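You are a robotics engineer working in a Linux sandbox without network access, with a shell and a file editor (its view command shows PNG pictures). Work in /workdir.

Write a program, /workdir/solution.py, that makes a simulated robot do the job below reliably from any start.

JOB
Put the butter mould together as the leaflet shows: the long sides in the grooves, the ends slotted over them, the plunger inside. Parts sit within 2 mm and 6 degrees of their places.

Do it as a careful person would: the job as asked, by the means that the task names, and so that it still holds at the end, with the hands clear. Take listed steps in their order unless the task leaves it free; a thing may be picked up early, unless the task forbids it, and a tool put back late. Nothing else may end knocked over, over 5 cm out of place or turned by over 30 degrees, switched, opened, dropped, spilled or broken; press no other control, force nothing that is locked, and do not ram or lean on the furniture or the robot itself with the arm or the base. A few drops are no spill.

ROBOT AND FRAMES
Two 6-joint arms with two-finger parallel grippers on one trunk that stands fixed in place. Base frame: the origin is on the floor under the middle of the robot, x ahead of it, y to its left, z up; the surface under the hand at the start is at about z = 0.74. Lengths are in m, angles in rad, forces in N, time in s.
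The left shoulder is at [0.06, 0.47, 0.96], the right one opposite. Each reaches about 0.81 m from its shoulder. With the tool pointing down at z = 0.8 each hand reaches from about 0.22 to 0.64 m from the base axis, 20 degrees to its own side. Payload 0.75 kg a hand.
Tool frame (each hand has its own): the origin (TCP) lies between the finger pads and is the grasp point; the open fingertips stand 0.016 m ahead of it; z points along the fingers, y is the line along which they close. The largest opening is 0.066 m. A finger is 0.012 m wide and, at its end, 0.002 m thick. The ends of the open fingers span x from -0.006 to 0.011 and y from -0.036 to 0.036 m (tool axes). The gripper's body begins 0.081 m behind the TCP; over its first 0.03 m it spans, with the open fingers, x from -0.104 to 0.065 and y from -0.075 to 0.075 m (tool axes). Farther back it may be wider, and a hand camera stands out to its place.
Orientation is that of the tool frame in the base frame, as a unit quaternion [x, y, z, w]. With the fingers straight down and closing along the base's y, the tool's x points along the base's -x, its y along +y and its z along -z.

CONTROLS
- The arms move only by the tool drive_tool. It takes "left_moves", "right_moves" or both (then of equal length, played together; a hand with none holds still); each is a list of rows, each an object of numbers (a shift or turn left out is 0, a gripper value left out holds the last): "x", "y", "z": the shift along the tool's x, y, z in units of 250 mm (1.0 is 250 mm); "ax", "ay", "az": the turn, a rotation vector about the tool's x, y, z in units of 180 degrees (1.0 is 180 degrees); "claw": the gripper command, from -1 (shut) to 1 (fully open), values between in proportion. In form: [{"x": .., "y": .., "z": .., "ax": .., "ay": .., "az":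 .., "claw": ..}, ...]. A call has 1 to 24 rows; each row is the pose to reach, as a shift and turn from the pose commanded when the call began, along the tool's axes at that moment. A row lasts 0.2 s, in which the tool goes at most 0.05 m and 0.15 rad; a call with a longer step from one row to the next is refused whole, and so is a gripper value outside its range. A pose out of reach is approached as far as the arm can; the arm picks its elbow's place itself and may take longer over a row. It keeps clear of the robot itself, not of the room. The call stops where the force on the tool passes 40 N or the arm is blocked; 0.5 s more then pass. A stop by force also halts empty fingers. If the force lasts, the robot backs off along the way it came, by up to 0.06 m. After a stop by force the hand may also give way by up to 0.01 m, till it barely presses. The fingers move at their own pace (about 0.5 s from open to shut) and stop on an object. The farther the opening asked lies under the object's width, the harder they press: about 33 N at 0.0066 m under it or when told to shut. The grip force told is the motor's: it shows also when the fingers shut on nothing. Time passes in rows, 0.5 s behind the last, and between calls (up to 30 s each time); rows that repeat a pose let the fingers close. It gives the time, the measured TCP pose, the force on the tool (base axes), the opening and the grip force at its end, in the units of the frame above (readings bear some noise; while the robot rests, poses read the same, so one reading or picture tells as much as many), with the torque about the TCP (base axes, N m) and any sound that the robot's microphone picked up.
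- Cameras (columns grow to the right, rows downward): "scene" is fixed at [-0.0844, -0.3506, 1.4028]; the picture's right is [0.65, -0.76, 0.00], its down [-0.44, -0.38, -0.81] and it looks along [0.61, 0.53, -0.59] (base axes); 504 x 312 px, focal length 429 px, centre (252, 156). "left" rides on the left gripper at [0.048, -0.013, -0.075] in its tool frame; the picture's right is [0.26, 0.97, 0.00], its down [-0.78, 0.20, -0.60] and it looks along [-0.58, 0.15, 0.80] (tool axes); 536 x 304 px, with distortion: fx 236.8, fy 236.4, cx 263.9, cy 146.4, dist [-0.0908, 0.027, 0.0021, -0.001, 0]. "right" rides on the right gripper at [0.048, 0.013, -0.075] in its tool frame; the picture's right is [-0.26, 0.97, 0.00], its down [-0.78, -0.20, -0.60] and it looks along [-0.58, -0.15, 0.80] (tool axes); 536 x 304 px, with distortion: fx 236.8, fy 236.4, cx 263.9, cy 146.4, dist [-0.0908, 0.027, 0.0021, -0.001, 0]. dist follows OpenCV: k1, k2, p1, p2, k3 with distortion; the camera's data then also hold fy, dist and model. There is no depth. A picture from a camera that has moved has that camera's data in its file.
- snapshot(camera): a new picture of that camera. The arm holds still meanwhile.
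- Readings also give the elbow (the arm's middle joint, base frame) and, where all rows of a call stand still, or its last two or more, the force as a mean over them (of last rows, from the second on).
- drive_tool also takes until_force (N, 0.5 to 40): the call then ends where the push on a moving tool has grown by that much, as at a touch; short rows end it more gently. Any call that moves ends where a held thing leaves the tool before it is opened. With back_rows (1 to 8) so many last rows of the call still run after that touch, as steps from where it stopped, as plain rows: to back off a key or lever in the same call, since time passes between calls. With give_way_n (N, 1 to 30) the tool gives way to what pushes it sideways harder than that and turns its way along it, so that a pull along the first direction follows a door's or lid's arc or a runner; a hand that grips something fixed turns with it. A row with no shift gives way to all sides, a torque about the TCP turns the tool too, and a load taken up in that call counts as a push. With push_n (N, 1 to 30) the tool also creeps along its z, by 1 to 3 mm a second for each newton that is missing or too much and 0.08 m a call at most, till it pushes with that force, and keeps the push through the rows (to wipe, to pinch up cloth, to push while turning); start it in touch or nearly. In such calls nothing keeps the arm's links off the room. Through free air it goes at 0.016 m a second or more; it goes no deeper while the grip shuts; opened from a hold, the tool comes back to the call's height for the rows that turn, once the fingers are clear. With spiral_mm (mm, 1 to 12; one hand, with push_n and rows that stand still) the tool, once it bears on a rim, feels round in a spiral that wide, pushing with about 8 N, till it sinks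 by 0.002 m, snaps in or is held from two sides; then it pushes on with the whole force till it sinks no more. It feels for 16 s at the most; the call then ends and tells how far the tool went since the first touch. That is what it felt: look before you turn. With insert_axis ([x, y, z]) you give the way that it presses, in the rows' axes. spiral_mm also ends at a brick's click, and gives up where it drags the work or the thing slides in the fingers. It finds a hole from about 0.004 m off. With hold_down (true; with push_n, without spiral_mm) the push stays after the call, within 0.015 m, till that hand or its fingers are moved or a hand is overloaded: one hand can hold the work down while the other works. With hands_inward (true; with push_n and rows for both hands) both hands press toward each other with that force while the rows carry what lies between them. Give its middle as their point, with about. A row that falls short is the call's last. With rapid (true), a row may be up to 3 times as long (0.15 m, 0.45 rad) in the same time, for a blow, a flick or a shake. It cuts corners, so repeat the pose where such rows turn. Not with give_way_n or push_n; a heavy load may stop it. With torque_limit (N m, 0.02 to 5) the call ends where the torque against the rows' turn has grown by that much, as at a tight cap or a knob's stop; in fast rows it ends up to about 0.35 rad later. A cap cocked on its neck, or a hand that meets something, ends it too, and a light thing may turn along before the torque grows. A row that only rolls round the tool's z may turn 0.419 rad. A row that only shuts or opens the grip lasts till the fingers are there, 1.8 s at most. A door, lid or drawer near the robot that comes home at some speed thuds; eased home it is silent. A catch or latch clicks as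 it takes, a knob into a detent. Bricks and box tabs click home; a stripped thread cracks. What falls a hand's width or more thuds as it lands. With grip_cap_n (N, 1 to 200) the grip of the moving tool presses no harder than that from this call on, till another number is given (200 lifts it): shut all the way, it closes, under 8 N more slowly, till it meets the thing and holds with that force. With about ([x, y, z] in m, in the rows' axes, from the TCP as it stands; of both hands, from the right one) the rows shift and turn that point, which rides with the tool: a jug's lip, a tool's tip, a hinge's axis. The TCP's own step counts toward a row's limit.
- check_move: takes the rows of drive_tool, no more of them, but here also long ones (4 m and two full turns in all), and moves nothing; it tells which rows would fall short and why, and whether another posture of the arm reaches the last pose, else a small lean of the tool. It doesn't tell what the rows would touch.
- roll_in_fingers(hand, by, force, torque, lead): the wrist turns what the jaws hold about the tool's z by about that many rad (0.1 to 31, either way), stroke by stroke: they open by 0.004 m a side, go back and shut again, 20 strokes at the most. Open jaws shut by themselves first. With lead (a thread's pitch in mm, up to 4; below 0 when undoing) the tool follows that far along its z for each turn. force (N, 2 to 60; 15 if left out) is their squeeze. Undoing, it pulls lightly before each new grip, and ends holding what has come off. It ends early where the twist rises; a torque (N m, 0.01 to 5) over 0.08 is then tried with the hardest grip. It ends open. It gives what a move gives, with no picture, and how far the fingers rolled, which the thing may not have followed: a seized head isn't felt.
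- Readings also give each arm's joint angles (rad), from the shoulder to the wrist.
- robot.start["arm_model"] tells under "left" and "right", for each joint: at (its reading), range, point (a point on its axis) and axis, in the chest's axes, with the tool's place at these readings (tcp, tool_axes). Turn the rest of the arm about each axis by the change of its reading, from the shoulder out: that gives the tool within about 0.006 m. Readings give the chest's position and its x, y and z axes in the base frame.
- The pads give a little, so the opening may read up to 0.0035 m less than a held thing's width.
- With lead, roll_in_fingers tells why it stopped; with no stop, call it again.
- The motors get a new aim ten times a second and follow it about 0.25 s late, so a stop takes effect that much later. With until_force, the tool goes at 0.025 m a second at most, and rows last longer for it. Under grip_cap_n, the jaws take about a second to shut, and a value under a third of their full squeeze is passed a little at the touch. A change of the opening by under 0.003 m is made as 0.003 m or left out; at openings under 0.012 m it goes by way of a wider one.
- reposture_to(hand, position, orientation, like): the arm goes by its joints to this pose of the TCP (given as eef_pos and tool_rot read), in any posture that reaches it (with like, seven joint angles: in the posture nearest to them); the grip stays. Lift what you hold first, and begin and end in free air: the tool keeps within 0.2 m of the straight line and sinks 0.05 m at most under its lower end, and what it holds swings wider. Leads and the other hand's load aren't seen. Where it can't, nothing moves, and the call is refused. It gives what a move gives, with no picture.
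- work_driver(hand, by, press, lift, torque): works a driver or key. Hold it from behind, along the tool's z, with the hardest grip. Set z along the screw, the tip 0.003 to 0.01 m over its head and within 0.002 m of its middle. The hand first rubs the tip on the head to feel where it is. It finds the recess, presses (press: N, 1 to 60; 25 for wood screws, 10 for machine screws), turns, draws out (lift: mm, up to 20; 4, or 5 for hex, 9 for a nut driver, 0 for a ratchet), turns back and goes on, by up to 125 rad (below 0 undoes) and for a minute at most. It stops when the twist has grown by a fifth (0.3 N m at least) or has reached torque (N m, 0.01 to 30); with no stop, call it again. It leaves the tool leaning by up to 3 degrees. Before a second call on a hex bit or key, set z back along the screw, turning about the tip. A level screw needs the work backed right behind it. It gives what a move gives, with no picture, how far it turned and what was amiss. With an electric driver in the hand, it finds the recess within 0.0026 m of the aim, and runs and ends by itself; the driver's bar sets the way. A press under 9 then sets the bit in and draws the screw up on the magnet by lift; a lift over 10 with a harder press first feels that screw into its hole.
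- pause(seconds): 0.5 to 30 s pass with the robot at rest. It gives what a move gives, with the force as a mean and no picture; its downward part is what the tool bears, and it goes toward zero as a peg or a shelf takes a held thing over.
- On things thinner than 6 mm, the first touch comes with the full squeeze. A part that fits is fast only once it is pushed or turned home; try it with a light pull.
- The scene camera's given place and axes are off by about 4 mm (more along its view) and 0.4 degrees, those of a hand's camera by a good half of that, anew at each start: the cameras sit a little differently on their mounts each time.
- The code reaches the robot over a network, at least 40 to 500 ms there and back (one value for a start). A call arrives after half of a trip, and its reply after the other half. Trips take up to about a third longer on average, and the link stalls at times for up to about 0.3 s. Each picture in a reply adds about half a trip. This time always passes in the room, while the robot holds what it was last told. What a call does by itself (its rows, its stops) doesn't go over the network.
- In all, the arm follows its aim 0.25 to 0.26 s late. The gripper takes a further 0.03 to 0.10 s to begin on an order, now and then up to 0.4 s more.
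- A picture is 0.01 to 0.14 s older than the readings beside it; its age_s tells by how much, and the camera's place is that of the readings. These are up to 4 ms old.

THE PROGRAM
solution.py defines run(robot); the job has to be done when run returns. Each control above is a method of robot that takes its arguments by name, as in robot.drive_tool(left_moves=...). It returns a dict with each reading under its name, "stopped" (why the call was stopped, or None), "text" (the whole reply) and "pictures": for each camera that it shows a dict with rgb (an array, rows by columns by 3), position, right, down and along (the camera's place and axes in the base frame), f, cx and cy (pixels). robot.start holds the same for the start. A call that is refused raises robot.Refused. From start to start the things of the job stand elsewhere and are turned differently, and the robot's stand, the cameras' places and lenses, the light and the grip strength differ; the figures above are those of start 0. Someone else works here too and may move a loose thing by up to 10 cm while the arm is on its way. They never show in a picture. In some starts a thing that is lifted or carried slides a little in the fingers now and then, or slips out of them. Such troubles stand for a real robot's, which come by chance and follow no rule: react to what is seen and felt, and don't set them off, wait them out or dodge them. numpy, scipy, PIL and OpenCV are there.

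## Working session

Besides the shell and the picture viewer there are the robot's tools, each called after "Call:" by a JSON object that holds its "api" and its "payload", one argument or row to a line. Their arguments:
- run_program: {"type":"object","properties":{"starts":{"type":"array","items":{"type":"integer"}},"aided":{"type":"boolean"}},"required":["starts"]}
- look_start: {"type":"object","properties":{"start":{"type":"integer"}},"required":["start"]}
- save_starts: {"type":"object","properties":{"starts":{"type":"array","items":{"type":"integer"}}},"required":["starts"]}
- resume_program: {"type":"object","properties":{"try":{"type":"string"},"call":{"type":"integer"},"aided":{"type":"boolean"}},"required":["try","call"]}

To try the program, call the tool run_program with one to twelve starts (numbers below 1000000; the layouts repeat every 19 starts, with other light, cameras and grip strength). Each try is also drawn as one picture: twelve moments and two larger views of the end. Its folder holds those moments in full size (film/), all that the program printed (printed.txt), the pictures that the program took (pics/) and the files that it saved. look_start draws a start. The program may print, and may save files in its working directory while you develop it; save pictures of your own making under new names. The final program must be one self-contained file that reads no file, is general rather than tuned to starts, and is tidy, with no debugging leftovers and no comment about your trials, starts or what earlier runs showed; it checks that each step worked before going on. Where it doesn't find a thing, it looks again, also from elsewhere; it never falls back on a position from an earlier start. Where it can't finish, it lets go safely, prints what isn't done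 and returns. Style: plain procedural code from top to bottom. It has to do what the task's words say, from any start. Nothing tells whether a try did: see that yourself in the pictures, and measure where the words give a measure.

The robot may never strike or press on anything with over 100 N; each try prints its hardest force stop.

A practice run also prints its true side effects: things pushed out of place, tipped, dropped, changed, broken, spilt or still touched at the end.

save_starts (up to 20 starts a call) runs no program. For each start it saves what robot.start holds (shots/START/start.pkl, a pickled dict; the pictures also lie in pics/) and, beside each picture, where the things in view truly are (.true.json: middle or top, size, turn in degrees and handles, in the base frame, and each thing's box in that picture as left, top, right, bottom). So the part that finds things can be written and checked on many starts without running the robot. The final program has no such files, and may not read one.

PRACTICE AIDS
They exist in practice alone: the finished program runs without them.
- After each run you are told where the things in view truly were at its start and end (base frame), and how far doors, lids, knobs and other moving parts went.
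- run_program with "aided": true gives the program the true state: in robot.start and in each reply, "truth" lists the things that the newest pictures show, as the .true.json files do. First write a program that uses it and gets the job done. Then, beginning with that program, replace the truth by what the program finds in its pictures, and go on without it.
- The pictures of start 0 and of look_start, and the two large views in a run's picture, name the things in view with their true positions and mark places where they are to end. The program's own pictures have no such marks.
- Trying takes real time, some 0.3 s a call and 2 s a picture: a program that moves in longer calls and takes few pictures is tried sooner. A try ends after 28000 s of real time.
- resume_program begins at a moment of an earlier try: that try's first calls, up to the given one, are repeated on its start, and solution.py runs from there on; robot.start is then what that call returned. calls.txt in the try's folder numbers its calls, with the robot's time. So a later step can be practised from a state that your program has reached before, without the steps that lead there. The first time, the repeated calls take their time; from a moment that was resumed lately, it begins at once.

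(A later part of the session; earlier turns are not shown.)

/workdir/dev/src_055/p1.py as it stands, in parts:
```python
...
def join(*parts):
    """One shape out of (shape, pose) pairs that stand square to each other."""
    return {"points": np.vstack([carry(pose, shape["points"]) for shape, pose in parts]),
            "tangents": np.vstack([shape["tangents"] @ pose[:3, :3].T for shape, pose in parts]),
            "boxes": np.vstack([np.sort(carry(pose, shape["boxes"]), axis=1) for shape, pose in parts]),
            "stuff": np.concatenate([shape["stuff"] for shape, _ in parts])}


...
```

```bash
cd /workdir && cat src/p3.py
```

```text
# ---------------------------------------------------------------- the arms

SHOULDER = {"left": np.array([0.06, 0.47, 0.96]), "right": np.array([0.06, -0.47, 0.96])}
UPPER_ARM, FOREARM, HAND = 0.30594, 0.3, 0.2
REACH, WIDEST = 0.59, 66 * MM
TRAVEL_Z = 0.92

# What an arm's readings are off by: each joint's fixed offset, each joint's play (which changes with the posture),
# and the camera's mount. The last six belong to the thing that the arm is measuring itself against.
OFFSET, PLAY, MOUNT, ANCHOR = (slice(i, i + 6) for i in (0, 6, 12, 18))
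PLAY_SPREAD = np.array([4, 4, 4, 5, 5, 5]) * 0.001


def tool_at(hand, joints):
    return (shift(*SHOULDER[hand]) @ turn("z", joints[0]) @ turn("y", joints[1]) @ shift(z=UPPER_ARM)
            @ turn("y", joints[2]) @ shift(z=FOREARM) @ turn("z", joints[3]) @ turn("y", joints[4])
            @ turn("z", joints[5]) @ shift(z=HAND))


def wrist_of(hand, tool):
    return tool[:3, 3] - HAND * tool[:3, 2] - SHOULDER[hand]


def joints_for(hand, tool, reach=0.605):
    """The joint angles for a tool pose; one that is too far out is drawn in level."""
    x, y, z = wrist_of(hand, tool)
    out = min(np.hypot(x, y), np.sqrt(reach ** 2 - z ** 2))
    elbow = np.arccos((out ** 2 + z ** 2 - UPPER_ARM ** 2 - FOREARM ** 2) / (2 * UPPER_ARM * FOREARM))
    shoulder = np.arctan2(out, z) - np.arctan2(FOREARM * np.sin(elbow), UPPER_ARM + FOREARM * np.cos(elbow))
    waist = np.arctan2(y, x)
    rest = inv(turn("z", waist) @ turn("y", shoulder + elbow)) @ tool
    return np.r_[waist, shoulder, elbow, Rotation.from_matrix(rest[:3, :3]).as_euler("ZYZ")]


def read_tool(reply, hand):
    tool = shift(*reply[hand + "_eef_pos"])
    tool[:3, :3] = Rotation.from_quat(reply[hand + "_tool_rot"]).as_matrix()
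    return tool


def home_of(robot, hand):
    """A pose up and back on the hand's own side, out of the scene camera's way."""
    shoulder = SHOULDER[hand]
    camera_outside = robot.start["pictures"]["scene"]["position"][1] / shoulder[1] > 1
    swing = -80 * DEG * np.sign(shoulder[1]) * camera_outside
    return shift(*shoulder) @ turn("z", swing) @ shift(0.27, 0, 0.04) @ HALF_TURN @ POINT_DOWN


def make_arm(robot, hand):
    picture, tool = robot.start["pictures"][hand], read_tool(robot.start, hand)
    joints, opening = joints_for(hand, tool), robot.start[hand + "_grip_width"]
    mount, errors = inv(tool) @ camera_pose(picture), np.zeros(24)
    errors[MOUNT][:2] = find_camera_offset(make_view(picture), mount, opening)
    spread = spread_of([2.5 * DEG] * 6, PLAY_SPREAD, [0.8 * MM, 0.8 * MM, 2 * MM], [0.25 * DEG] * 3, [1] * 6)
    return {"robot": robot, "hand": hand, "mount": mount, "opening": opening, "joints": joints, "goal": joints,
            "aim": joints, "side": np.zeros(6), "trim": np.zeros(6), "miss": np.zeros(6), "settled": False,
            "bias": np.zeros(6), "errors": errors, "spread": spread, "anchor": None, "seen_at": joints,
            "home": home_of(robot, hand)}


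def play_kept(arm, joints):
    """How much of the play in the last picture is still there at these joint angles."""
    return np.exp(-norm(joints - arm["seen_at"]) / 0.6)


def reading_error(arm, joints):
    return arm["errors"][OFFSET] + play_kept(arm, joints) * arm["errors"][PLAY]


def true_tool(arm, which="joints"):
    """Where the tool truly is or, for "goal", where it was last sent."""
    return tool_at(arm["hand"], arm[which] + reading_error(arm, arm[which]))


def true_mount(arm):
    return arm["mount"] @ from_vector(arm["errors"][MOUNT])


def true_camera(arm):
    return true_tool(arm) @ true_mount(arm)


def goal_for(arm, tool):
    """What the joints have to read for the tool to truly be at this pose."""
    joints = joints_for(arm["hand"], tool, REACH + 3 * MM)
    return joints - reading_error(arm, joints - reading_error(arm, joints))


def trailing(arm, joints):
    """By how much the command has to lead the joints: gravity's sag, and friction against the last motion."""
    out = norm(wrist_of(arm["hand"], tool_at(arm["hand"], joints))[:2])
    sag = np.array([0, -43 * out, -9, 0, 0, 0])
    friction = np.array([4, 25 * out, 7, 2.5, 2.5, 4.5])
    return 0.001 * (sag + friction * arm["side"]) + arm["trim"]


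def take_readings(arm, reply):
    arm["joints"] = joints_for(arm["hand"], read_tool(reply, arm["hand"])) + arm["bias"]
    arm["opening"], arm["settled"] = reply[arm["hand"] + "_grip_width"], False
    if reply["stopped"]:
        arm["goal"] = arm["aim"] = arm["joints"]
        raise RuntimeError(f"the {arm['hand']} arm was stopped: {reply['stopped']}")


def fit_rows(hand, aims):
    """Whether the tool gets from each of these joint angles to the next within one row."""
    tools = [tool_at(hand, aim) for aim in aims]
    return (np.array([apart(a, b) for a, b in zip(tools, tools[1:])]) < [0.048, 0.145]).all()


def drive(arm, goals, opening=None):
    """Leads the joints through the goals, one row each, or more where the step is long."""
    hand, aims = arm["hand"], [arm["aim"]]
    for goal in goals:
        arm["side"] = np.where(abs(goal - arm["goal"]) > 0.0002, np.sign(goal - arm["goal"]), arm["side"])
        arm["goal"] = goal
        last, aim = aims[-1], goal + trailing(arm, goal)
        distance, angle = apart(tool_at(hand, last), tool_at(hand, aim))
        count = int(max(distance / 0.035, angle / 0.11, abs(aim - last).max() / 0.12)) + 1
        while not fit_rows(hand, np.linspace(last, aim, count + 1)):
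            count += 1
        aims += list(np.linspace(last, aim, count + 1)[1:])
    grip = {} if opening is None else {"claw": float(2 * opening / WIDEST - 1)}
    for first in range(1, len(aims), 24):
        origin = inv(tool_at(hand, arm["aim"]))
        steps = [to_vector(origin @ tool_at(hand, aim)) / np.repeat([0.25, np.pi], 3) for aim in aims[first:][:24]]
        rows = [dict(zip(("x", "y", "z", "ax", "ay", "az"), step.tolist()), **grip) for step in steps]
        reply = arm["robot"].drive_tool(**{hand + "_moves": rows})
        arm["aim"] = aims[first + len(rows) - 1]
        take_readings(arm, reply)


def straight(arm, start, end, step):
    """Goals along the straight line between two tool poses."""
    vector = to_vector(inv(start) @ end)
    count = int(max(norm(vector[:3]), 0.1 * norm(vector[3:])) / step) + 1
    return [goal_for(arm, start @ from_vector(vector * i / count)) for i in range(1, count + 1)]


def move(arm, *tools, step=15 * MM):
    """Takes the tool through these poses on straight lines."""
    poses = (true_tool(arm, "goal"),) + tools
    drive(arm, [goal for start, end in zip(poses, tools) for goal in straight(arm, start, end, step)])


def raised(tool, height):
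    return shift(z=max(height - tool[2, 3], 0)) @ tool


def travel(arm, tool, opening=None):
    """Up, across over everything on the table, and down to the pose."""
    start, over = true_tool(arm, "goal"), raised(tool, TRAVEL_Z)
    up = straight(arm, start, raised(start, TRAVEL_Z), 25 * MM)
    drive(arm, up + [goal_for(arm, over)] + straight(arm, over, tool, 25 * MM), opening)


def settle(arm, tool, back=(0, 0, 25 * MM), swing=1.0):
    """Comes to the pose from so far back with every joint moving, always the same way, so that friction acts
    the same. At full swing the run-up begins about 15 mm aside."""
    goal = goal_for(arm, tool)
    run_up = goal_for(arm, shift(*back) @ tool) - goal + swing * np.array([20, 9, -20, 25, 15, 30]) * 0.001
    arm["trim"] = np.clip(arm["trim"] + 0.35 * arm["miss"], -0.03, 0.03)
    drive(arm, [goal + run_up * share for share in (1, 1, 1, 0.8, 0.6, 0.45, 0.3, 0.2, 0.1, 0, 0, 0, 0)])
    arm["miss"], arm["settled"] = goal - arm["joints"], True


def set_fingers(arm, opening):
    """Opens or shuts the fingers with the arm's command left as it is."""
    rows = [{"claw": float(2 * opening / WIDEST - 1)}] * 3
    take_readings(arm, arm["robot"].drive_tool(**{arm["hand"] + "_moves": rows}))


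def relax(arm, lift=0.0):
    """Takes the load off a hand that presses on something, without moving it more than by the lift."""
    arm["goal"], arm["side"] = arm["joints"], np.zeros(6)
    drive(arm, [goal_for(arm, shift(z=lift) @ true_tool(arm)) if lift else arm["joints"]])


def renew_aim(arm):
    """Sends the arm, in free air, to where it is already aimed, so that its command is known exactly again."""
    tool = tool_at(arm["hand"], arm["aim"])
    take_readings(arm, arm["robot"].reposture_to(hand=arm["hand"], position=tool[:3, 3].tolist(),
                                                 orientation=Rotation.from_matrix(tool[:3, :3]).as_quat().tolist()))
    arm["trim"] = arm["miss"] = np.zeros(6)


def park(arm):
    if apart(true_tool(arm), arm["home"])[0] > 0.04:
        travel(arm, arm["home"])
        renew_aim(arm)


# ---------------------------------------------------------------- what is where

def make_things():
    """Each thing's pose is given in the frame of what it is on: the table (None), another thing or a camera.
    A part that is "astray" has fallen or is in the other hand, and may be at any height and tilt."""
    things = {name: {"kind": kind, "on": None, "pose": None} for name, kind in
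              (("base", "base"), ("long rack", "block"), ("end rack", "block"), ("plunger", "plunger"))}
    for kind, (number, side) in product(("long", "end"), ((1, 1), (2, -1))):
        things[f"{kind} {number}"] = {"kind": kind, "on": kind + " rack", "pose": shift(0, side * RACK_Y, RACK_FLOOR)}
    return {name: dict(thing, astray=False, last_seen=None, tries=0, pinches=0) for name, thing in things.items()}


def pose_of(cell, name):
    thing = cell["things"][name]
    if thing["on"] in cell["arms"]:
        return true_camera(cell["arms"][thing["on"]]) @ thing["pose"]
    return thing["pose"] if thing["on"] is None else pose_of(cell, thing["on"]) @ thing["pose"]


def things_on(cell, holder):
    return [name for name, thing in cell["things"].items() if thing["on"] == holder and thing["pose"] is not None]


def put_on(cell, name, holder, pose, astray=False):
    """Notes that the thing is at this pose now, on that holder."""
    if holder in cell["arms"]:
        pose = inv(true_camera(cell["arms"][holder])) @ pose
    elif holder:
        pose = inv(pose_of(cell, holder)) @ pose
    cell["things"][name].update(on=holder, pose=pose, astray=astray)
    drop_anchor(cell["arms"].values(), name)


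def drop_anchor(arms, name):
    for arm in arms:
        if arm["anchor"] == name:
            arm["anchor"] = None


def forget(cell, name):
    """Notes that the thing has to be looked for."""
    thing = cell["things"][name]
    if cell["things"].get(thing["on"], thing)["pose"] is not None:
        thing["last_seen"] = pose_of(cell, name)
    thing.update(on=None, pose=None)


def lose(cell, name):
    """Gives up on a thing that doesn't show as expected: first on what stood on it, the next time on itself."""
    for part in things_on(cell, name) or [name]:
        forget(cell, part)
    drop_anchor(cell["arms"].values(), name)
    raise RuntimeError(f"the {name} isn't as it was")


def is_part(thing):
    return thing["kind"] not in ("base", "block")


def lost_parts(cell):
    return [name for name, thing in cell["things"].items() if is_part(thing) and thing["pose"] is None]


def fallen_on_base(cell):
    """The fallen parts that lie where the mould is to be."""
    def in_mould(name):
        points = carry(inv(pose_of(cell, "base")) @ pose_of(cell, name), shape_of(cell, name)["points"])
        return (abs(points[:, :2]) < [80 * MM, 58 * MM]).all(1).any()

    return [name for name in things_on(cell, None) if cell["things"][name]["astray"] and in_mould(name)]


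def shape_of(cell, name, without=None):
    """The thing's shape together with what stands on it."""
    kind = cell["things"][name]["kind"]
    load = [cell["things"][other] for other in things_on(cell, name) if other != without]
    if kind == "base":
        filled = [np.sign(thing["pose"][1, 3]) for thing in load if thing["kind"] == "long"]
        own = base_shape([side * GROOVE_Y for side in (1, -1) if side not in filled])
    else:
        own = SHAPES[kind]
    return join((own, np.eye(4)), *[(SHAPES[thing["kind"]], thing["pose"]) for thing in load])


def bodies_around(cell, name, frame=np.eye(4)):
    """All else that is known, as (shape, pose in that frame)."""
    names = [other for holder in (None, "left", "right") for other in things_on(cell, holder) if other != name]
    return [(shape_of(cell, other, name), inv(frame) @ pose_of(cell, other)) for other in names]


def clearance(cell, name, pose):
    """How far the thing would be, at this pose and seen from above, from all else that is known."""
    own, bodies = cKDTree(carry(pose, shape_of(cell, name)["points"][::5])[:, :2]), bodies_around(cell, name)
    if inside(np.insert(own.data, 2, TABLE_Z + 5 * MM, axis=1), bodies).any():
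        return 0.0
    return min((own.query(carry(body, shape["points"][::5])[:, :2])[0].min() for shape, body in bodies), default=1.0)


def other_arm(cell, arm):
    return cell["arms"]["right" if arm["hand"] == "left" else "left"]


# ---------------------------------------------------------------- looking

def take_view(cell, arm):
    """A picture from the hand. The place that comes with it counts for more than the readings of a move, which
    are brought into line with it whenever the arm has settled."""
    picture = arm["robot"].snapshot(camera=arm["hand"])["pictures"][arm["hand"]]
    joints = joints_for(arm["hand"], camera_pose(picture) @ inv(arm["mount"]))
    if arm["settled"]:
        arm["bias"], arm["miss"] = arm["bias"] + 0.7 * (joints - arm["joints"]), arm["goal"] - joints
    arm["joints"] = joints
    kept = np.ones(24)
    kept[PLAY] = play_kept(arm, arm["joints"])
    arm["errors"] *= kept
    arm["spread"] *= np.outer(kept, kept)
    arm["spread"][PLAY, PLAY] += spread_of(PLAY_SPREAD) * (1.1 - kept[PLAY] ** 2)
    arm["seen_at"] = arm["joints"]
    view, other = make_view(picture), other_arm(cell, arm)
    hide_fingers(view, inv(true_mount(arm)), arm["opening"])
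    if apart(true_tool(arm), true_tool(other))[0] < 0.18:
        hide_fingers(view, inv(true_camera(arm)) @ true_tool(other), other["opening"], 20)
    return view


def loosen(cell, arm, name, distance, angle):
    """Lets the arm's next measurements find the thing about that far from where it was."""
    if arm["anchor"] != name:
        arm["spread"][ANCHOR], arm["spread"][:, ANCHOR], arm["anchor"] = 0, 0, name
        arm["spread"][ANCHOR, ANCHOR] = spread_of(0, 0, 0.2 * MM, 0.05 * DEG, 0.05 * DEG, 0)
    free = cell["things"][name]["astray"]
    arm["spread"][ANCHOR, ANCHOR] += spread_of(distance, distance, free * distance, [free * angle] * 2, angle)


def expected_sight(arm, errors, pose):
    """The thing's pose in the camera's frame, given the arm's errors, and how it changes with each of them."""
    def sight(errors):
        tool = tool_at(arm["hand"], arm["joints"] + errors[OFFSET] + errors[PLAY])
        return inv(tool @ arm["mount"] @ from_vector(errors[MOUNT])) @ pose @ from_vector(errors[ANCHOR])

    seen = sight(errors)
    return seen, np.array([to_vector(inv(seen) @ sight(errors + nudge)) for nudge in 1e-6 * np.eye(24)]).T / 1e-6


def calibrate(arm, thing, fit):
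    """A Kalman update of the arm's errors and of the thing's pose from where the picture shows the thing."""
    errors = arm["errors"]
    for _ in range(3):
        seen, slope = expected_sight(arm, errors, thing["pose"])
        spread = slope @ arm["spread"] @ slope.T
        gain = arm["spread"] @ slope.T @ inv(spread)
        errors = arm["errors"] + gain @ (to_vector(inv(seen) @ fit["pose"]) + slope @ (errors - arm["errors"]))
    rest = np.eye(24) - gain @ slope
    arm["spread"] = rest @ arm["spread"] @ rest.T + gain @ fit["spread"] @ gain.T
    pose = thing["pose"] @ from_vector(errors[ANCHOR])
    thing["pose"] = pose if thing["astray"] else pose @ shift(z=TABLE_Z - pose[2, 3])
    arm["errors"] = np.r_[errors[:ANCHOR.start], np.zeros(6)]


def centre_fingers(arm, point):
    """A Kalman update of the camera's mount from a point, in the camera's frame, midway between the fingers."""
    def aside(errors):
        return carry(arm["mount"] @ from_vector(errors[MOUNT]), point)[1]

    slope = np.array([aside(arm["errors"] + nudge) - aside(arm["errors"]) for nudge in 1e-6 * np.eye(24)]) / 1e-6
    gain = arm["spread"] @ slope / (slope @ arm["spread"] @ slope + (0.2 * MM) ** 2)
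    gain[ANCHOR] = 0
    arm["errors"] = arm["errors"] - gain * aside(arm["errors"])
    rest = np.eye(24) - np.outer(gain, slope)
    arm["spread"] = rest @ arm["spread"] @ rest.T + np.outer(gain, gain) * (0.2 * MM) ** 2


def trusted(cell, view, name):
    """The view as far as it counts for this thing. While parts may cover the base, only its outline does."""
    if name == "base" and (lost_parts(cell) or cell["things"][name]["pose"] is None or fallen_on_base(cell)):
        return dict(view, valid=view["valid"] & grow(view["table"], 14))
    return view


def fit_thing(cell, arm, view, name, start=None):
    """Fits a thing with all that stands on it."""
    thing, shape = cell["things"][name], shape_of(cell, name)
    guess, slope = expected_sight(arm, arm["errors"], thing["pose"])
    spread = slope @ arm["spread"] @ slope.T
    if name == "plunger" and thing["astray"]:
        shape = with_knob(view, shape, guess if start is None else start)
    fit = fit_edges(trusted(cell, view, name), shape, guess, spread, bodies_around(cell, name, true_camera(arm)),
                    start=start)
    off = to_vector(inv(guess) @ fit["pose"])
    fit["surprise"] = np.sqrt(off @ inv(spread) @ off)
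    fit["merit"] = fit["match"] * (fit["support"] > 20 and fit["surprise"] < 5)
    return fit


def sight(cell, arm, view, name):
    """Measures a thing on the table in this view, also if it has been moved. Tells whether it was found."""
    thing, camera, shape = cell["things"][name], true_camera(arm), shape_of(cell, name)
    drop_anchor([other_arm(cell, arm)], name)
    if arm["anchor"] != name:
        loosen(cell, arm, name, 8 * MM, (4 if thing["astray"] else 2) * DEG)
    before, spread, others = thing["pose"], arm["spread"].copy(), bodies_around(cell, name, camera)
    fit = fit_thing(cell, arm, view, name)
    if fit["merit"] < 0.87:
        near = search_near(view, camera, colour_evidence(view, others), shape, before, np.arange(-12, 13, 4) * DEG, 50)
        fit = max(fit, fit_thing(cell, arm, view, name, inv(camera) @ near[1]), key=lambda fit: fit["merit"])
    if fit["merit"] < 0.8:
        loosen(cell, arm, name, *((20 * MM, 15 * DEG) if thing["astray"] else (0.2, 1.0)))
        for _, pose in [near] + ([] if thing["astray"] else search_table(view, camera, shape, others)[:2]):
            thing["pose"] = pose if pose[:3, 0] @ before[:3, 0] > 0 else pose @ HALF_TURN
            elsewhere = fit_thing(cell, arm, view, name)
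            if elsewhere["merit"] > max(0.75, fit["merit"] + 0.1):
                fit = elsewhere
                break
        else:
            thing["pose"], arm["spread"] = before, spread
    if fit["merit"] > 0.55:
        calibrate(arm, thing, fit)
    return fit["merit"] > 0.55


def measure_part(cell, arm, view, name, spread, slides, pivot=np.eye(4)):
    """Fits one part by itself, in the camera's frame: where it should be or, if that is clearly better, after one
    of the slides. The spread and the slides are given in the pivot's frame."""
    camera, shape = true_camera(arm), SHAPES[cell["things"][name]["kind"]]
    expected, others = inv(camera) @ pose_of(cell, name), bodies_around(cell, name, camera)
    axes = np.kron(np.eye(2), pivot[:3, :3])
    axes[:3, 3:] = np.cross(pivot[:3, 3], pivot[:3, :3].T).T
    stay = fit_edges(view, shape, expected, axes @ spread @ axes.T, others, (5, 4, 3, 2.5))
    if stay["even"] < 0.87:
        loose = axes @ (spread + spread_of(1.5 * MM, 0, 4 * MM, 0.5 * DEG, 3 * DEG, 0.3 * DEG)) @ axes.T
        best = max((fit_edges(view, shape, expected @ pivot @ slide @ inv(pivot), loose, others) for slide in slides),
                   key=lambda fit: fit["even"])
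        if best["even"] > max(stay["even"] + 0.15, 0.75) and best["support"] > stay["support"]:
            return dict(best, slid=True)
    return dict(stay, slid=False)


def search_upright(cell, view, camera, name):
    """Looks in this view for a thing that stands anywhere on the table. Gives the best (match, pose)."""
    shape, others, last = shape_of(cell, name), bodies_around(cell, name, camera), cell["things"][name]["last_seen"]
    starts, found = [pose for score, pose in search_table(view, camera, shape, others) if score > 0.35], [(0, None)]
    if last is not None:
        view, starts = trusted(cell, view, name), starts + [last]
    for pose in starts:
        reach = max(3, 4 * MM * view["focal"] / norm(pose[:3, 3] - camera[:3, 3]))
        fit = fit_edges(view, shape, inv(camera) @ pose, spread_of(0.01, 0.01, 0.003, 0.02, 0.02, 0.1), others,
                        (reach, reach, 3, 2.5, 2))
        if last is None or fit["support"] > 20:
            pose, known = camera @ fit["pose"], 0 if last is None else yaw_of(last)
            found.append((fit["match"], on_table(*pose[:2, 3], known + wrap(yaw_of(pose) - known, np.pi))))
    return max(found, key=lambda item: item[0])


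def ways_to_lie(kind):
    """How a fallen part may have come to rest: (roll, pitch, height of its foot)."""
    if kind == "plunger":
        ways = [(0, 0, 0), (102, 0, 0), (0, 118, 0), (25, 0, 0), (0, 20, 0), (75, 0, 0), (0, 0, 22), (102, 0, 22),
                (0, 0, 75), (20, 0, 55), (0, 15, 55)]
    else:
        ways = [(90, 0, 0), (90, 0, 22), (90, 0, 72), (90, 15, 0), (90, -15, 0), (0, 0, 8), (0, 15, 8), (30, 0, 0),
                (60, 0, 0), (120, 0, 0), (150, 0, 0), (60, 0, 22), (120, 0, 22), (0, 0, 18), (0, 0, 48), (0, 0, 75),
                (0, 25, 22), (0, 25, 60), (0, 45, 22)]
    return [resting(SHAPES[kind], turn("y", pitch * DEG) @ turn("x", roll * DEG), height * MM)
            for roll, pitch, height in ways]


def search_astray(cell, view, camera, name, point, hints):
    """Looks in this view for a part that may lie anywhere and anyhow: by its colour, by its edges around the point,
    and at the poses hinted at. Gives the likeliest pose, or None."""
    kind = cell["things"][name]["kind"]
    shape, others, rests = SHAPES[kind], bodies_around(cell, name, camera), ways_to_lie(kind)
    by_colour = [item for rest in rests for item in search_table(view, camera, shape, others, rest)[:2]]
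    starts = [pose for score, pose in by_colour if score > 0.3] + hints
    starts += [pose for _, pose in scan_edges(view, camera, shape, others, rests, point)[:35]]
    starts += [thing["last_seen"] for thing in cell["things"].values()
               if thing["kind"] == kind and thing["last_seen"] is not None]
    overturn = shift(*middle_of(shape)) @ turn("x", np.pi) @ shift(*-middle_of(shape))
    evidence, found = colour_evidence(view, others), []
    for start, flip in product(starts, [np.eye(4)] if kind == "plunger" else [np.eye(4), overturn]):
        fit = {"pose": inv(camera) @ start @ flip}
        for reaches in ((10, 10, 7, 5), (5, 4, 3, 2.5)):
            fit = fit_edges(view, shape, fit["pose"], spread_of([10 * MM] * 3, [10 * DEG] * 3), others, reaches)
        pose = camera @ fit["pose"]
        foot = heights(shape, pose).min() - TABLE_Z
        rests = abs(foot) < 10 * MM or (0 < foot < 0.09 and clearance(cell, name, pose) < 30 * MM)
        buried = inside(carry(fit["pose"], (shape["points"] + middle_of(shape)) / 2), others).mean() > 0.4
        if rests and not buried and fit["even"] > 0.75 and fit["support"] > 20:
            colours = slide_shape(view, evidence, shape, fit["pose"], 1)[0]
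            found.append((fit["even"] + fit["match"] + colours / 4 + min(fit["support"], 60) / 100, pose))
    return max(found, key=lambda item: item[0])[1] if found else None


def survey(cell, names):
    """Looks for these things with the scene camera. Since they look alike from afar, the clearest is noted first."""
    for arm in cell["arms"].values():
        park(arm)
    picture = cell["robot"].snapshot(camera="scene")["pictures"]["scene"]
    view, camera = make_view(picture), camera_pose(picture)
    missing = [name for name in names if cell["things"][name]["pose"] is None]
    while missing:
        found = {name: search_upright(cell, view, camera, name) for name in missing}
        name = max(missing, key=lambda name: found[name][0])
        if found[name][0] < 0.55:
            return
        put_on(cell, name, None, found[name][1])
        missing.remove(name)


def facing(arm, pose):
    """The pose, or the same turned by half, whichever has its x axis toward the arm's shoulder."""
    return pose if pose[:2, 0] @ (SHOULDER[arm["hand"]] - pose[:3, 3])[:2] > 0 else pose @ HALF_TURN


def reaches(arm, tool, rise=0.0):
    return norm(wrist_of(arm["hand"], shift(z=rise) @ tool)) < REACH


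def strain(arm, tool):
    """How near the pose takes the arm to the end of its reach or of a wrist joint's range: 1 at the very end."""
    roll, bend, spin = joints_for(arm["hand"], tool)[3:]
    out = norm(wrist_of(arm["hand"], tool))
    return max(abs(out - 0.39) / (REACH - 0.39), abs(roll) / 2.8, abs(bend - 1.2) / 0.9, abs(spin) / 2.8)


def viewpoint(arm, point, heading, distance):
    """A tool pose that shows the point clear of the fingers, from the heading's side as far as the arm allows."""
    x, y, _ = SHOULDER[arm["hand"]] - point
    for share in (1, 0.75, 0.5, 0.25, 0):
        for lean in np.arange(0, 46 - 30 * share, 5) * DEG:
            tool = turn("z", np.arctan2(y, x) + share * wrap(heading - np.arctan2(y, x))) @ POINT_DOWN
            tool = tool @ turn("y", -lean)
            tool[:3, 3] = point - carry(tool @ arm["mount"], distance * np.array([0, -0.18, 0.984]))
            if reaches(arm, tool):
                return tool
    return tool


def view_from_above(cell, arm, point, distance, swing=0.0):
    """Takes a picture of the point, from the shoulder's side or so far round from there."""
    x, y, _ = SHOULDER[arm["hand"]] - point
    laden = bool(things_on(cell, arm["hand"]))
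    park(other_arm(cell, arm))
    travel(arm, viewpoint(arm, point, np.arctan2(y, x) + swing, max(distance, 0.31 * laden)), None if laden else WIDEST)
    return take_view(cell, arm)


def nearest_arm(cell, point):
    return cell["arms"]["left" if point[1] > 0 else "right"]


def sight_neighbours(cell, arm, view, name, point):
    """Measures the other things around the point, as far as they show."""
    for other in things_on(cell, None):
        if other != name and norm(pose_of(cell, other)[:2, 3] - point[:2]) < 0.17:
            sight(cell, arm, view, other)


def search_around(cell, name, point, distance, swing, hints):
    """Looks for the thing in a picture of this point. Gives its pose, or None."""
    arm = nearest_arm(cell, point)
    view = view_from_above(cell, arm, np.array(point), distance, swing)
    if is_part(cell["things"][name]):
        sight_neighbours(cell, arm, view, name, point)
        return search_astray(cell, view, true_camera(arm), name, point, hints)
    match, pose = search_upright(cell, view, true_camera(arm), name)
    return pose if match > 0.75 else None


def alike(shape, a, b):
    """Whether two poses put the shape in about the same place, whichever way round."""
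    middle = middle_of(shape)
    return norm(carry(a, middle) - carry(b, middle)) < 25 * MM and abs(np.diag(inv(a) @ b)).min() > 0.9


def locate(cell, name):
    """If the thing's place isn't known, looks for it where it was last, at the base and all over the table. Other
    parts' edges and the leaflet's drawings can look like it, so a find has to be borne out from another side."""
    thing, shape = cell["things"][name], shape_of(cell, name)
    if thing["pose"] is not None:
        return
    stops = [(x, y, 0.36, 0) for x, y in ((0.5, 0.15), (0.52, 0.55), (0.55, -0.15), (0.34, 0.3), (0.34, -0.05),
                                          (0.6, 0.35), (0.34, 0.62))]
    for spot, swings in ((cell["things"]["base"]["pose"], [0]), (thing["last_seen"], [0, 0.9, -0.9])):
        stops = [(*spot[:2, 3], 0.27, swing) for swing in swings if spot is not None] + stops
    for x, y, distance, swing in stops:
        pose = search_around(cell, name, (x, y, TABLE_Z + 0.05), distance, swing, [])
        for other_side in [side for side in (0.9, -0.9, 0) if side != swing and pose is not None]:
            again = search_around(cell, name, carry(pose, middle_of(shape)), 0.27, other_side, [pose])
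            if again is not None and alike(shape, pose, again):
                put_on(cell, name, None, again, astray=is_part(thing))
                say("NOTE found", name, fmt(again))
                return
            pose = pose if again is None else again
    raise RuntimeError(f"the {name} wasn't found")


def look_for(cell, arm, name):
    """Measures a thing with the hand's camera and gives the view, or None. Looks again, also from elsewhere."""
    for swing, distance in ((0, 0.24), (0.7, 0.3), (-0.7, 0.3), (0, 0.24)):
        expected = carry(pose_of(cell, name), middle_of(shape_of(cell, name)))
        view = view_from_above(cell, arm, expected, distance, swing)
        found = sight(cell, arm, view, name)
        if found and norm(carry(pose_of(cell, name), middle_of(shape_of(cell, name))) - expected) < 20 * MM:
            return view
    return None


def look_at(cell, arm, name):
    return look_for(cell, arm, name) or lose(cell, name)
```

```bash
cd /workdir && cat dev/t_spot.py; cat dev/dbg.py
```

```text
"which spot the right hand picks for an end, per final base pose and lean"
import sys
exec(''.join(l for i in (1,2,3,4,5) for l in open('/workdir/src/p%d.py'%i) if not l.strip().startswith('say(')))
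rows=[np.array(l.replace('|',' ').split(),float) for r in('056','058') for l in open('/workdir/dev/end%s.txt'%r)]
for v in rows:
    if len(sys.argv)>1 and str(int(v[0])) not in sys.argv[1:]: continue
    out=[]
    for lean in (0,9,18,30):
        arms={h:{"hand":h,"joints":joints_for(h,shift(.6,-.2*(1 if h=="right" else -1),.9)@HALF_TURN@POINT_DOWN),"errors":np.zeros(24),"seen_at":np.zeros(6),"mount":np.eye(4),"anchor":None} for h in SHOULDER}
        cell={"things":make_things(),"arms":arms}; B=on_table(v[1]*MM,v[2]*MM,v[3]*DEG); cell["things"]["base"]["pose"]=B
        for n,p in zip(("long 1","long 2"),PLACES["long"]): cell["things"][n].update(on="base",pose=p)
        cell["things"]["end 1"].update(on="right",pose=inv(GRIPS["end"]@POINT_DOWN@turn("y",-lean*DEG)))
        s=free_spot(cell,arms["right"],"end 1",np.eye(4)); loc=carry(inv(B)@s,SHAPES["end"]["points"])
        on=(abs(loc[:,:2])<[.095,.067]).all(1).any()
        out.append('(%.2f %.3f) %2.0f%s'%(*s[:2,3],clearance(cell,"end 1",s)/MM,' ON BASE' if on else ''))
    print(int(v[0]),v[1:4],' | '.join(out))


# ======== development hooks
import pickle, time, traceback, os
np.set_printoptions(linewidth=200, suppress=True, precision=2)
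DBG = {"n": 0, "calls": 0, "log": [], "fits": [], "cell": None, "t0": time.process_time()}
def fmt(pose):
    v = to_vector(pose); return "[%.1f %.1f %.1f | %.2f %.2f %.2f]" % (*v[:3] / MM, *v[3:] / DEG)
_out = open("dbg.txt", "w")
def say(*a): print("c%d p%d" % (DBG["calls"], DBG["n"]), *a, flush=True, file=_out)
class Spy:
    def __init__(s, r): s.r = r; s.start = r.start; s.Refused = r.Refused
    def __getattr__(s, k):
        def f(**a):
            DBG["calls"] += 1
            hand = DBG.get("drop"); key = f"{hand}_moves"
            if k == "drive_tool" and key in a and len(a[key]) > 5 and abs(a[key][-1].get("x", 0)) + abs(a[key][-1].get("y", 0)) > 0.3:
                rows = a[key]; n = int(RNG.integers(1, len(rows) - 1)); DBG["drop"] = None; DBG["calls"] += 1
                s.r.drive_tool(**{key: rows[:n - 1] + [dict(r, claw=1.0) for r in rows[n - 1:n + 2]]})
                o = s.r.drive_tool(**{key: [{"claw": -1.0}] * 3}); o["stopped"] = "INJECTED at row %d of %d" % (n, len(rows))
            else: o = getattr(s.r, k)(**a)
            DBG["reply"] = o
            if k == "snapshot":
                DBG["n"] += 1; DBG["truth"] = o.get("truth")
            elif o.get("stopped"): say("STOP", o["stopped"], o["left_eef_pos"], o["right_eef_pos"])
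            return o
        return f
_make_view = make_view
def make_view(picture):
    v = _make_view(picture)
    DBG["log"].append({"n": DBG["n"], "call": DBG["calls"], "picture": picture, "fits": [], "truth": DBG.get("truth")}); DBG["view"] = v
    return v
_hide = hide_fingers
def hide_fingers(view, tool, opening, *a):
    DBG["log"][-1].setdefault("fingers", (tool, opening)); _hide(view, tool, opening, *a)
_fit_edges = fit_edges
def fit_edges(view, shape, guess, spread, others, *a, **k):
    f = _fit_edges(view, shape, guess, spread, others, *a, **k)
    small = lambda s: {k: (v.astype(np.float32) if k != "stuff" else v) for k, v in s.items()}
    DBG["log"][-1]["fits"].append(dict(shape=small(shape), guess=guess, spread=spread, a=a, k=k, fit=f,
                                       others=[({"boxes": s["boxes"], "stuff": s["stuff"]}, p) for s, p in others]))
    return f
_sight = sight
def sight(cell, arm, view, name):
    before = cell["things"][name]["pose"]; n = len(DBG["log"][-1]["fits"])
    ok = _sight(cell, arm, view, name); F = DBG["log"][-1]["fits"][n:]; f = max((x["fit"] for x in F), key=lambda f: f.get("merit", 0))
    DBG["log"][-1]["fits"][n:] = [x for x in F if x["fit"] is f]
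    say("sight", arm["hand"], name, "ok" if ok else "FAILED", "fits", len(F), "m%.2f s%.0f z%.1f" % (f["match"], f["support"], f.get("surprise", 0)),
        "moved", fmt(inv(before) @ cell["things"][name]["pose"]))
    return ok
_measure_part = measure_part
def measure_part(cell, arm, view, name, *a):
    g = inv(true_camera(arm)) @ pose_of(cell, name); n = len(DBG["log"][-1]["fits"]); f = _measure_part(cell, arm, view, name, *a)
    F = DBG["log"][-1]["fits"]; stay = F[n]["fit"]; F[n:] = [x for x in F[n:] if x["fit"]["pose"] is f["pose"]][:1]
    say("part", name, "SLID(%.2f/%.0f)" % (stay["even"], stay["support"]) if f["slid"] else "ok", "e%.2f s%.0f" % (f["even"], f["support"]), "moved", fmt(inv(g) @ f["pose"]), truth_error(cell, name))
    return f
NAMES = {"long": "long mould side", "end": "short mould end", "plunger": "butter mould plunger", "base": "butter mould base"}
def truth_error(cell, name):
    kind = cell["things"][name]["kind"]; T = DBG.get("truth") or []
    if isinstance(T, dict): T = T.get("things", [])
    c = carry(pose_of(cell, name), np.array([0, 0, {"long": .03, "end": .0263, "plunger": .043, "base": .011}[kind]]))
    T = [t for t in T if t["name"] == NAMES[kind]]
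    if not T: return ""
    t = min(T, key=lambda t: norm(t["centre"] - c)); return "true-est %s tilt %s" % (np.round((t["centre"] - c) / MM), t.get("tilt"))
def truth_on_base(cell, name, place):
    kind = cell["things"][name]["kind"]; T = DBG.get("truth") or []
    if isinstance(T, dict): T = T.get("things", [])
    tb = [t for t in T if t["name"] == NAMES["base"]]; tp = [t for t in T if t["name"] == NAMES[kind]]
    if not tb or not tp: return ""
    B = shift(*tb[0]["centre"]) @ turn("z", tb[0]["yaw"] * DEG) @ shift(z=-.011)
    if cell["things"]["base"]["pose"][:3, 0] @ B[:3, 0] < 0: B = B @ HALF_TURN
    F = inv(B @ place @ shift(z={"long": .03, "end": .0263, "plunger": .043}[kind]))
    t = min(tp, key=lambda t: norm(carry(F, np.array(t["centre"]))))
    return "TRUE %s tilt %s" % (np.round(carry(F, np.array(t["centre"])) / MM, 1), t.get("tilt"))
def truth_list(kind):
    T = DBG.get("truth") or []
    if isinstance(T, dict): T = T.get("things", [])
    return ["%s yaw %s tilt %s" % (np.round(np.array(t["centre"]) * 1000), t.get("yaw"), t.get("tilt")) for t in T if t["name"] == NAMES[kind]]
_search_astray = search_astray
def search_astray(cell, view, camera, name, point, hints):
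    t = time.process_time(); pose = _search_astray(cell, view, camera, name, point, hints); E = DBG["log"][-1]; th = cell["things"][name]; ok = pose is not None
    E["astray"] = dict(name=name, camera=camera, things=copy.deepcopy(cell["things"]), others=bodies_around(cell, name, camera), hints=hints, point=point)
    E["fits"] = [x for x in E["fits"] if ok and np.allclose(camera @ x["fit"]["pose"], pose)][:1]
    th["pose"] = pose
    say("SEARCH", name, "hint" * len(hints), ok and "e%.2f s%.0f %s" % (E["fits"][0]["fit"]["even"], E["fits"][0]["fit"]["support"], fmt(pose)), ok and truth_error(cell, name), "" if ok else truth_list(th["kind"]), "%.0fs" % (time.process_time() - t))
    th["pose"] = None
    return pose
_make_arm = make_arm
def make_arm(robot, hand):
    DBG[hand] = _make_arm(robot, hand); return DBG[hand]
_run = run
def run(robot):
    global RNG
    RNG = np.random.default_rng([int(abs(v) * 1e4) for v in robot.start["left_eef_pos"]] + [globals().get("SEED", 0)])
    try: (resume_at(*RESUME) if "RESUME" in globals() else _run)(Spy(robot))
    finally:
        for h in ("left", "right"):
            if h in DBG: e = DBG[h]["errors"]; say(h, "offsets", e[OFFSET] / DEG, "mount", e[MOUNT] / np.repeat([MM, DEG], 3))
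        print("cpu %.0f s, pictures %d" % (time.process_time() - DBG["t0"], DBG["n"]))
        pickle.dump(DBG["log"], open("log.pkl", "wb"))
# checkpoints: runs/X/state.pkl = list of (calls, label, args, cell)
import copy
DBG["states"] = []
def checkpoint(cell, label, *args):
    c = copy.deepcopy({k: ({h: {a: b for a, b in arm.items() if a != "robot"} for h, arm in v.items()} if k == "arms" else v) for k, v in cell.items() if k != "robot"})
    args = tuple(a["hand"] if isinstance(a, dict) else a for a in args)
    DBG["states"].append((DBG["calls"], label, args, c)); say("CHECKPOINT", label, *[a for a in args if isinstance(a, str)])
    pickle.dump(DBG["states"], open("state.pkl", "wb"))
def restore(robot, rundir, call):
    _, label, args, cell = [s for s in pickle.load(open("/workdir/runs/%s/state.pkl" % rundir, "rb")) if s[0] == call][0]
    cell["robot"] = robot; DBG["calls"] = call
    for t in cell["things"].values():
        for k, v in dict(astray=False, last_seen=None, tries=0, pinches=0).items(): t.setdefault(k, v)
    for h, arm in cell["arms"].items(): arm["robot"] = robot; DBG[h] = arm; arm.setdefault("bias", np.zeros(6)); arm.setdefault("settled", False); arm.setdefault("home", shift(*SHOULDER[h]) @ shift(0.27, 0, 0.04) @ HALF_TURN @ POINT_DOWN)
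    return cell, args
def resume_at(rundir, call, label=None):
    "replaces run: continue from a checkpoint"
    def run(robot):
        cell, args = restore(robot, rundir, call)
        if label == "recover": recover(cell)
        if label == "fit": persist(cell, lambda c: fit_in(c, *args), 1)
        done = persist(cell, globals().get("STEP", assemble), globals().get("RETRIES", 6)); print("done", done)
        persist(cell, withdraw, 2)
    return run
def _mark(name):
    old = globals()[name]
    def new(cell, *a): checkpoint(cell, name, *a); return old(cell, *a)
    globals()[name] = new
for _n in ("fetch", "fit_in", "recover", "inspect", "hand_over", "take", "find_lost"):
    if _n in globals(): _mark(_n)
```

```bash
cd /workdir && ls shots/7 shots/7/pics; python - <<'E'
import json,glob
print(open(glob.glob('/workdir/shots/7/pics/*scene.true.json')[0]).read()[:2500])
E
grep -h "truly\|moved" runs/0[2-5]*/printed.txt | sort | uniq -c | sort -rn | head -20
```

```text
shots/7:
pics
start.pkl

shots/7/pics:
000_left.json
000_left.png
000_left.true.json
000_right.json
000_right.png
000_right.true.json
000_scene.json
000_scene.png
000_scene.true.json
{"time_s": 0.0, "things": [{"name": "butter mould base", "centre": [0.492, 0.083, 0.751], "size": [0.19, 0.135, 0.022], "yaw": -16.0, "tilt": 0, "foot_top_z": [0.74, 0.762], "box": [234, 137, 308, 194]}, {"name": "long mould side", "centre": [0.585, 0.498, 0.778], "size": [0.15, 0.01, 0.06], "yaw": 39.0, "tilt": 0, "foot_top_z": [0.748, 0.808], "box": [132, 246, 201, 276]}, {"name": "short mould end", "centre": [0.561, -0.131, 0.774], "size": [0.112, 0.01, 0.053], "yaw": -7.0, "tilt": 0, "foot_top_z": [0.748, 0.801], "box": [261, 101, 291, 124]}, {"name": "long mould side", "centre": [0.62, 0.455, 0.778], "size": [0.15,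 0.01, 0.06], "yaw": 39.0, "tilt": 0, "foot_top_z": [0.748, 0.808], "box": [132, 226, 198, 255]}, {"name": "short mould end", "centre": [0.554, -0.187, 0.774], "size": [0.112, 0.01, 0.053], "yaw": -7.0, "tilt": 0, "foot_top_z": [0.748, 0.801], "box": [269, 93, 298, 115]}, {"name": "butter mould plunger", "centre": [0.511, 0.23, 0.783], "size": [0.099, 0.055, 0.087], "yaw": -9.0, "tilt": 0, "foot_top_z": [0.74, 0.827], "box": [226, 175, 265, 212]}, {"name": "draining block", "centre": [0.558, -0.159, 0.75], "size": [0.1, 0.09, 0.02], "yaw": -97.0, "tilt": 0, "foot_top_z": [0.74, 0.76], "box": [262, 102, 293, 127]}, {"name": "new flame crown", "centre": [0.55, -0.48, 0.747], "size": [0.056, 0.056, 0.014], "yaw": -90.0, "tilt": 0, "foot_top_z": [0.74, 0.754], "box": [301, 66, 315, 76]}]}
     52 Trouble: the base has moved
     18 Trouble: the plunger has moved
     11 Trouble: the end rack has moved
     10 Trouble: the end 1 has moved
      8 the end rack has moved
      6 Trouble: the end 2 has moved
      4 the base has moved
      2 Trouble: the long 1 has moved
      1 null call: reading moved [-0.51 -0.6   0.28  0.23 -0.23 -0.  ] snap-reply [-0.12  0.35 -0.1  -0.12  0.06  0.  ]
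      1 null call: reading moved [-0.51 -0.51  0.48  0.23 -0.23  0.  ] snap-reply [ 0.24  0.07 -0.22 -0.08  0.04  0.03]
      1 null call: reading moved [-0.2  -0.3   0.19  0.11 -0.11 -0.  ] snap-reply [ 0.04 -0.01 -0.12 -0.03  0.07  0.  ]
      1 null call: reading moved [ 0.  -0.  -0.1 -0.   0.  -0. ] snap-reply [ 0.    0.09  0.    0.01  0.   -0.  ]
      1 Trouble: the long rack has moved
      1 Trouble: row 2 steps farther than a row can; nothing moved
      1 Trouble: row 1 steps farther than a row can; nothing moved
      1 Refused: it found no way there; nothing moved
```

```bash
cd /workdir && cat > dev/layouts.py <<'E'
"true layouts, by start % 19"
import json,glob,numpy as np
def layouts():
    L={}
    for f in glob.glob('/workdir/shots/*/pics/*.true.json'):
        n=int(f.split('/')[3])%19
        for t in json.load(open(f))['things']:
            L.setdefault(n,{}).setdefault(t['name'],{})[tuple(t['centre'])]=t
    return L
if __name__=='__main__':
    for n,l in sorted(layouts().items()):
        print(n,' | '.join('%s %s'%(k.split()[-1],[(round(c[0]*1e3),round(c[1]*1e3),t['yaw']) for c,t in l.get(k,{}).items()]) for k in('butter mould base','butter mould plunger','draining block','leaflet')), len(l.get('long mould side',[])),len(l.get('short mould end',[])))
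    print([t for l in layouts().values() for t in l.get('leaflet',{}).values()][:2])
E
python dev/layouts.py
```

```text
0 base [(474, 153, -119.0)] | plunger [(509, 345, 11.0)] | block [(519, -151, -72.0), (446, 573, -108.0)] | leaflet [(748, 189, -88.0)] 2 2
1 base [(553, 90, 127.0)] | plunger [(637, 357, 32.0)] | block [(587, -230, -120.0), (511, 531, -88.0)] | leaflet [] 2 2
2 base [(522, 150, 148.0)] | plunger [(568, 370, -179.0)] | block [(450, -161, -81.0), (442, 561, -113.0)] | leaflet [(789, 119, -98.0)] 2 2
3 base [(459, 114, 48.0)] | plunger [(595, 422, -9.0)] | block [(638, -194, -129.0)] | leaflet [] 2 2
4 base [(506, 120, -179.0)] | plunger [(609, 353, -101.0)] | block [(561, 534, -103.0), (600, -166, -103.0)] | leaflet [] 2 2
5 base [(536, 156, -108.0)] | plunger [(535, 386, 3.0)] | block [(597, -249, -103.0), (571, 513, -61.0)] | leaflet [] 2 2
6 base [(525, 199, -125.0)] | plunger [(483, 459, 157.0)] | block [(456, -13, -97.0), (437, 647, -117.0)] | leaflet [(790, 179, -84.0)] 2 2
7 base [(492, 83, -16.0)] | plunger [(511, 230, -9.0)] | block [(558, -159, -97.0), (603, 476, -51.0)] | leaflet [] 2 2
8 base [(484, 120, -153.0)] | plunger [(458, 489, 179.0)] | block [(531, 675, -107.0), (617, -103, -92.0)] | leaflet [] 2 2
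9 base [(489, 155, 54.0)] | plunger [(519, 343, 169.0)] | block [(526, -75, -114.0), (434, 565, -70.0)] | leaflet [(752, 222, -92.0)] 2 2
10 base [(496, 63, -146.0)] | plunger [(535, 374, -118.0)] | block [(580, -215, -63.0), (516, 525, -113.0)] | leaflet [] 2 2
11 base [(520, 123, -150.0)] | plunger [(549, 365, 3.0)] | block [(620, -96, -114.0), (542, 514, -75.0)] | leaflet [(816, 238, -89.0)] 2 2
12 base [(520, 154, 99.0)] | plunger [(515, 467, -138.0)] | block [(481, -66, -83.0), (477, 665, -84.0)] | leaflet [(800, 379, -95.0)] 2 2
13 base [(511, 136, 108.0)] | plunger [(521, 329, -73.0)] | block [(431, -118, -70.0)] | leaflet [] 2 2
14 base [(543, 162, 131.0)] | plunger [(626, 355, 26.0)] | block [(582, -179, -100.0), (597, 482, -110.0)] | leaflet [] 2 2
15 base [(423, 73, -113.0)] | plunger [(580, 298, 8.0)] | block [(641, -278, -117.0)] | leaflet [] 2 2
16 base [(547, 162, 36.0)] | plunger [(600, 394, -37.0)] | block [(532, -276, -75.0), (520, 547, -115.0)] | leaflet [] 2 2
17 base [(526, 188, 21.0)] | plunger [(608, 454, 87.0)] | block [(480, 556, -50.0), (662, -216, -124.0)] | leaflet [] 2 2
18 base [(556, 113, 124.0)] | plunger [(540, 359, 143.0)] | block [(545, -179, -118.0), (552, 546, -121.0)] | leaflet [] 2 2
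[{'name': 'leaflet', 'centre': [0.752, 0.222, 0.873], 'size': [0.42, 0.193, 0.265], 'yaw': -92.0, 'tilt': 0, 'foot_top_z': [0.74, 1.005], 'box': [88, 167, 353, 310]}, {'name': 'leaflet', 'centre': [0.79, 0.179, 0.873], 'size': [0.42, 0.193, 0.265], 'yaw': -84.0, 'tilt': 0, 'foot_top_z': [0.74, 1.005], 'box': [-16, 154, 247, 311]}]
```

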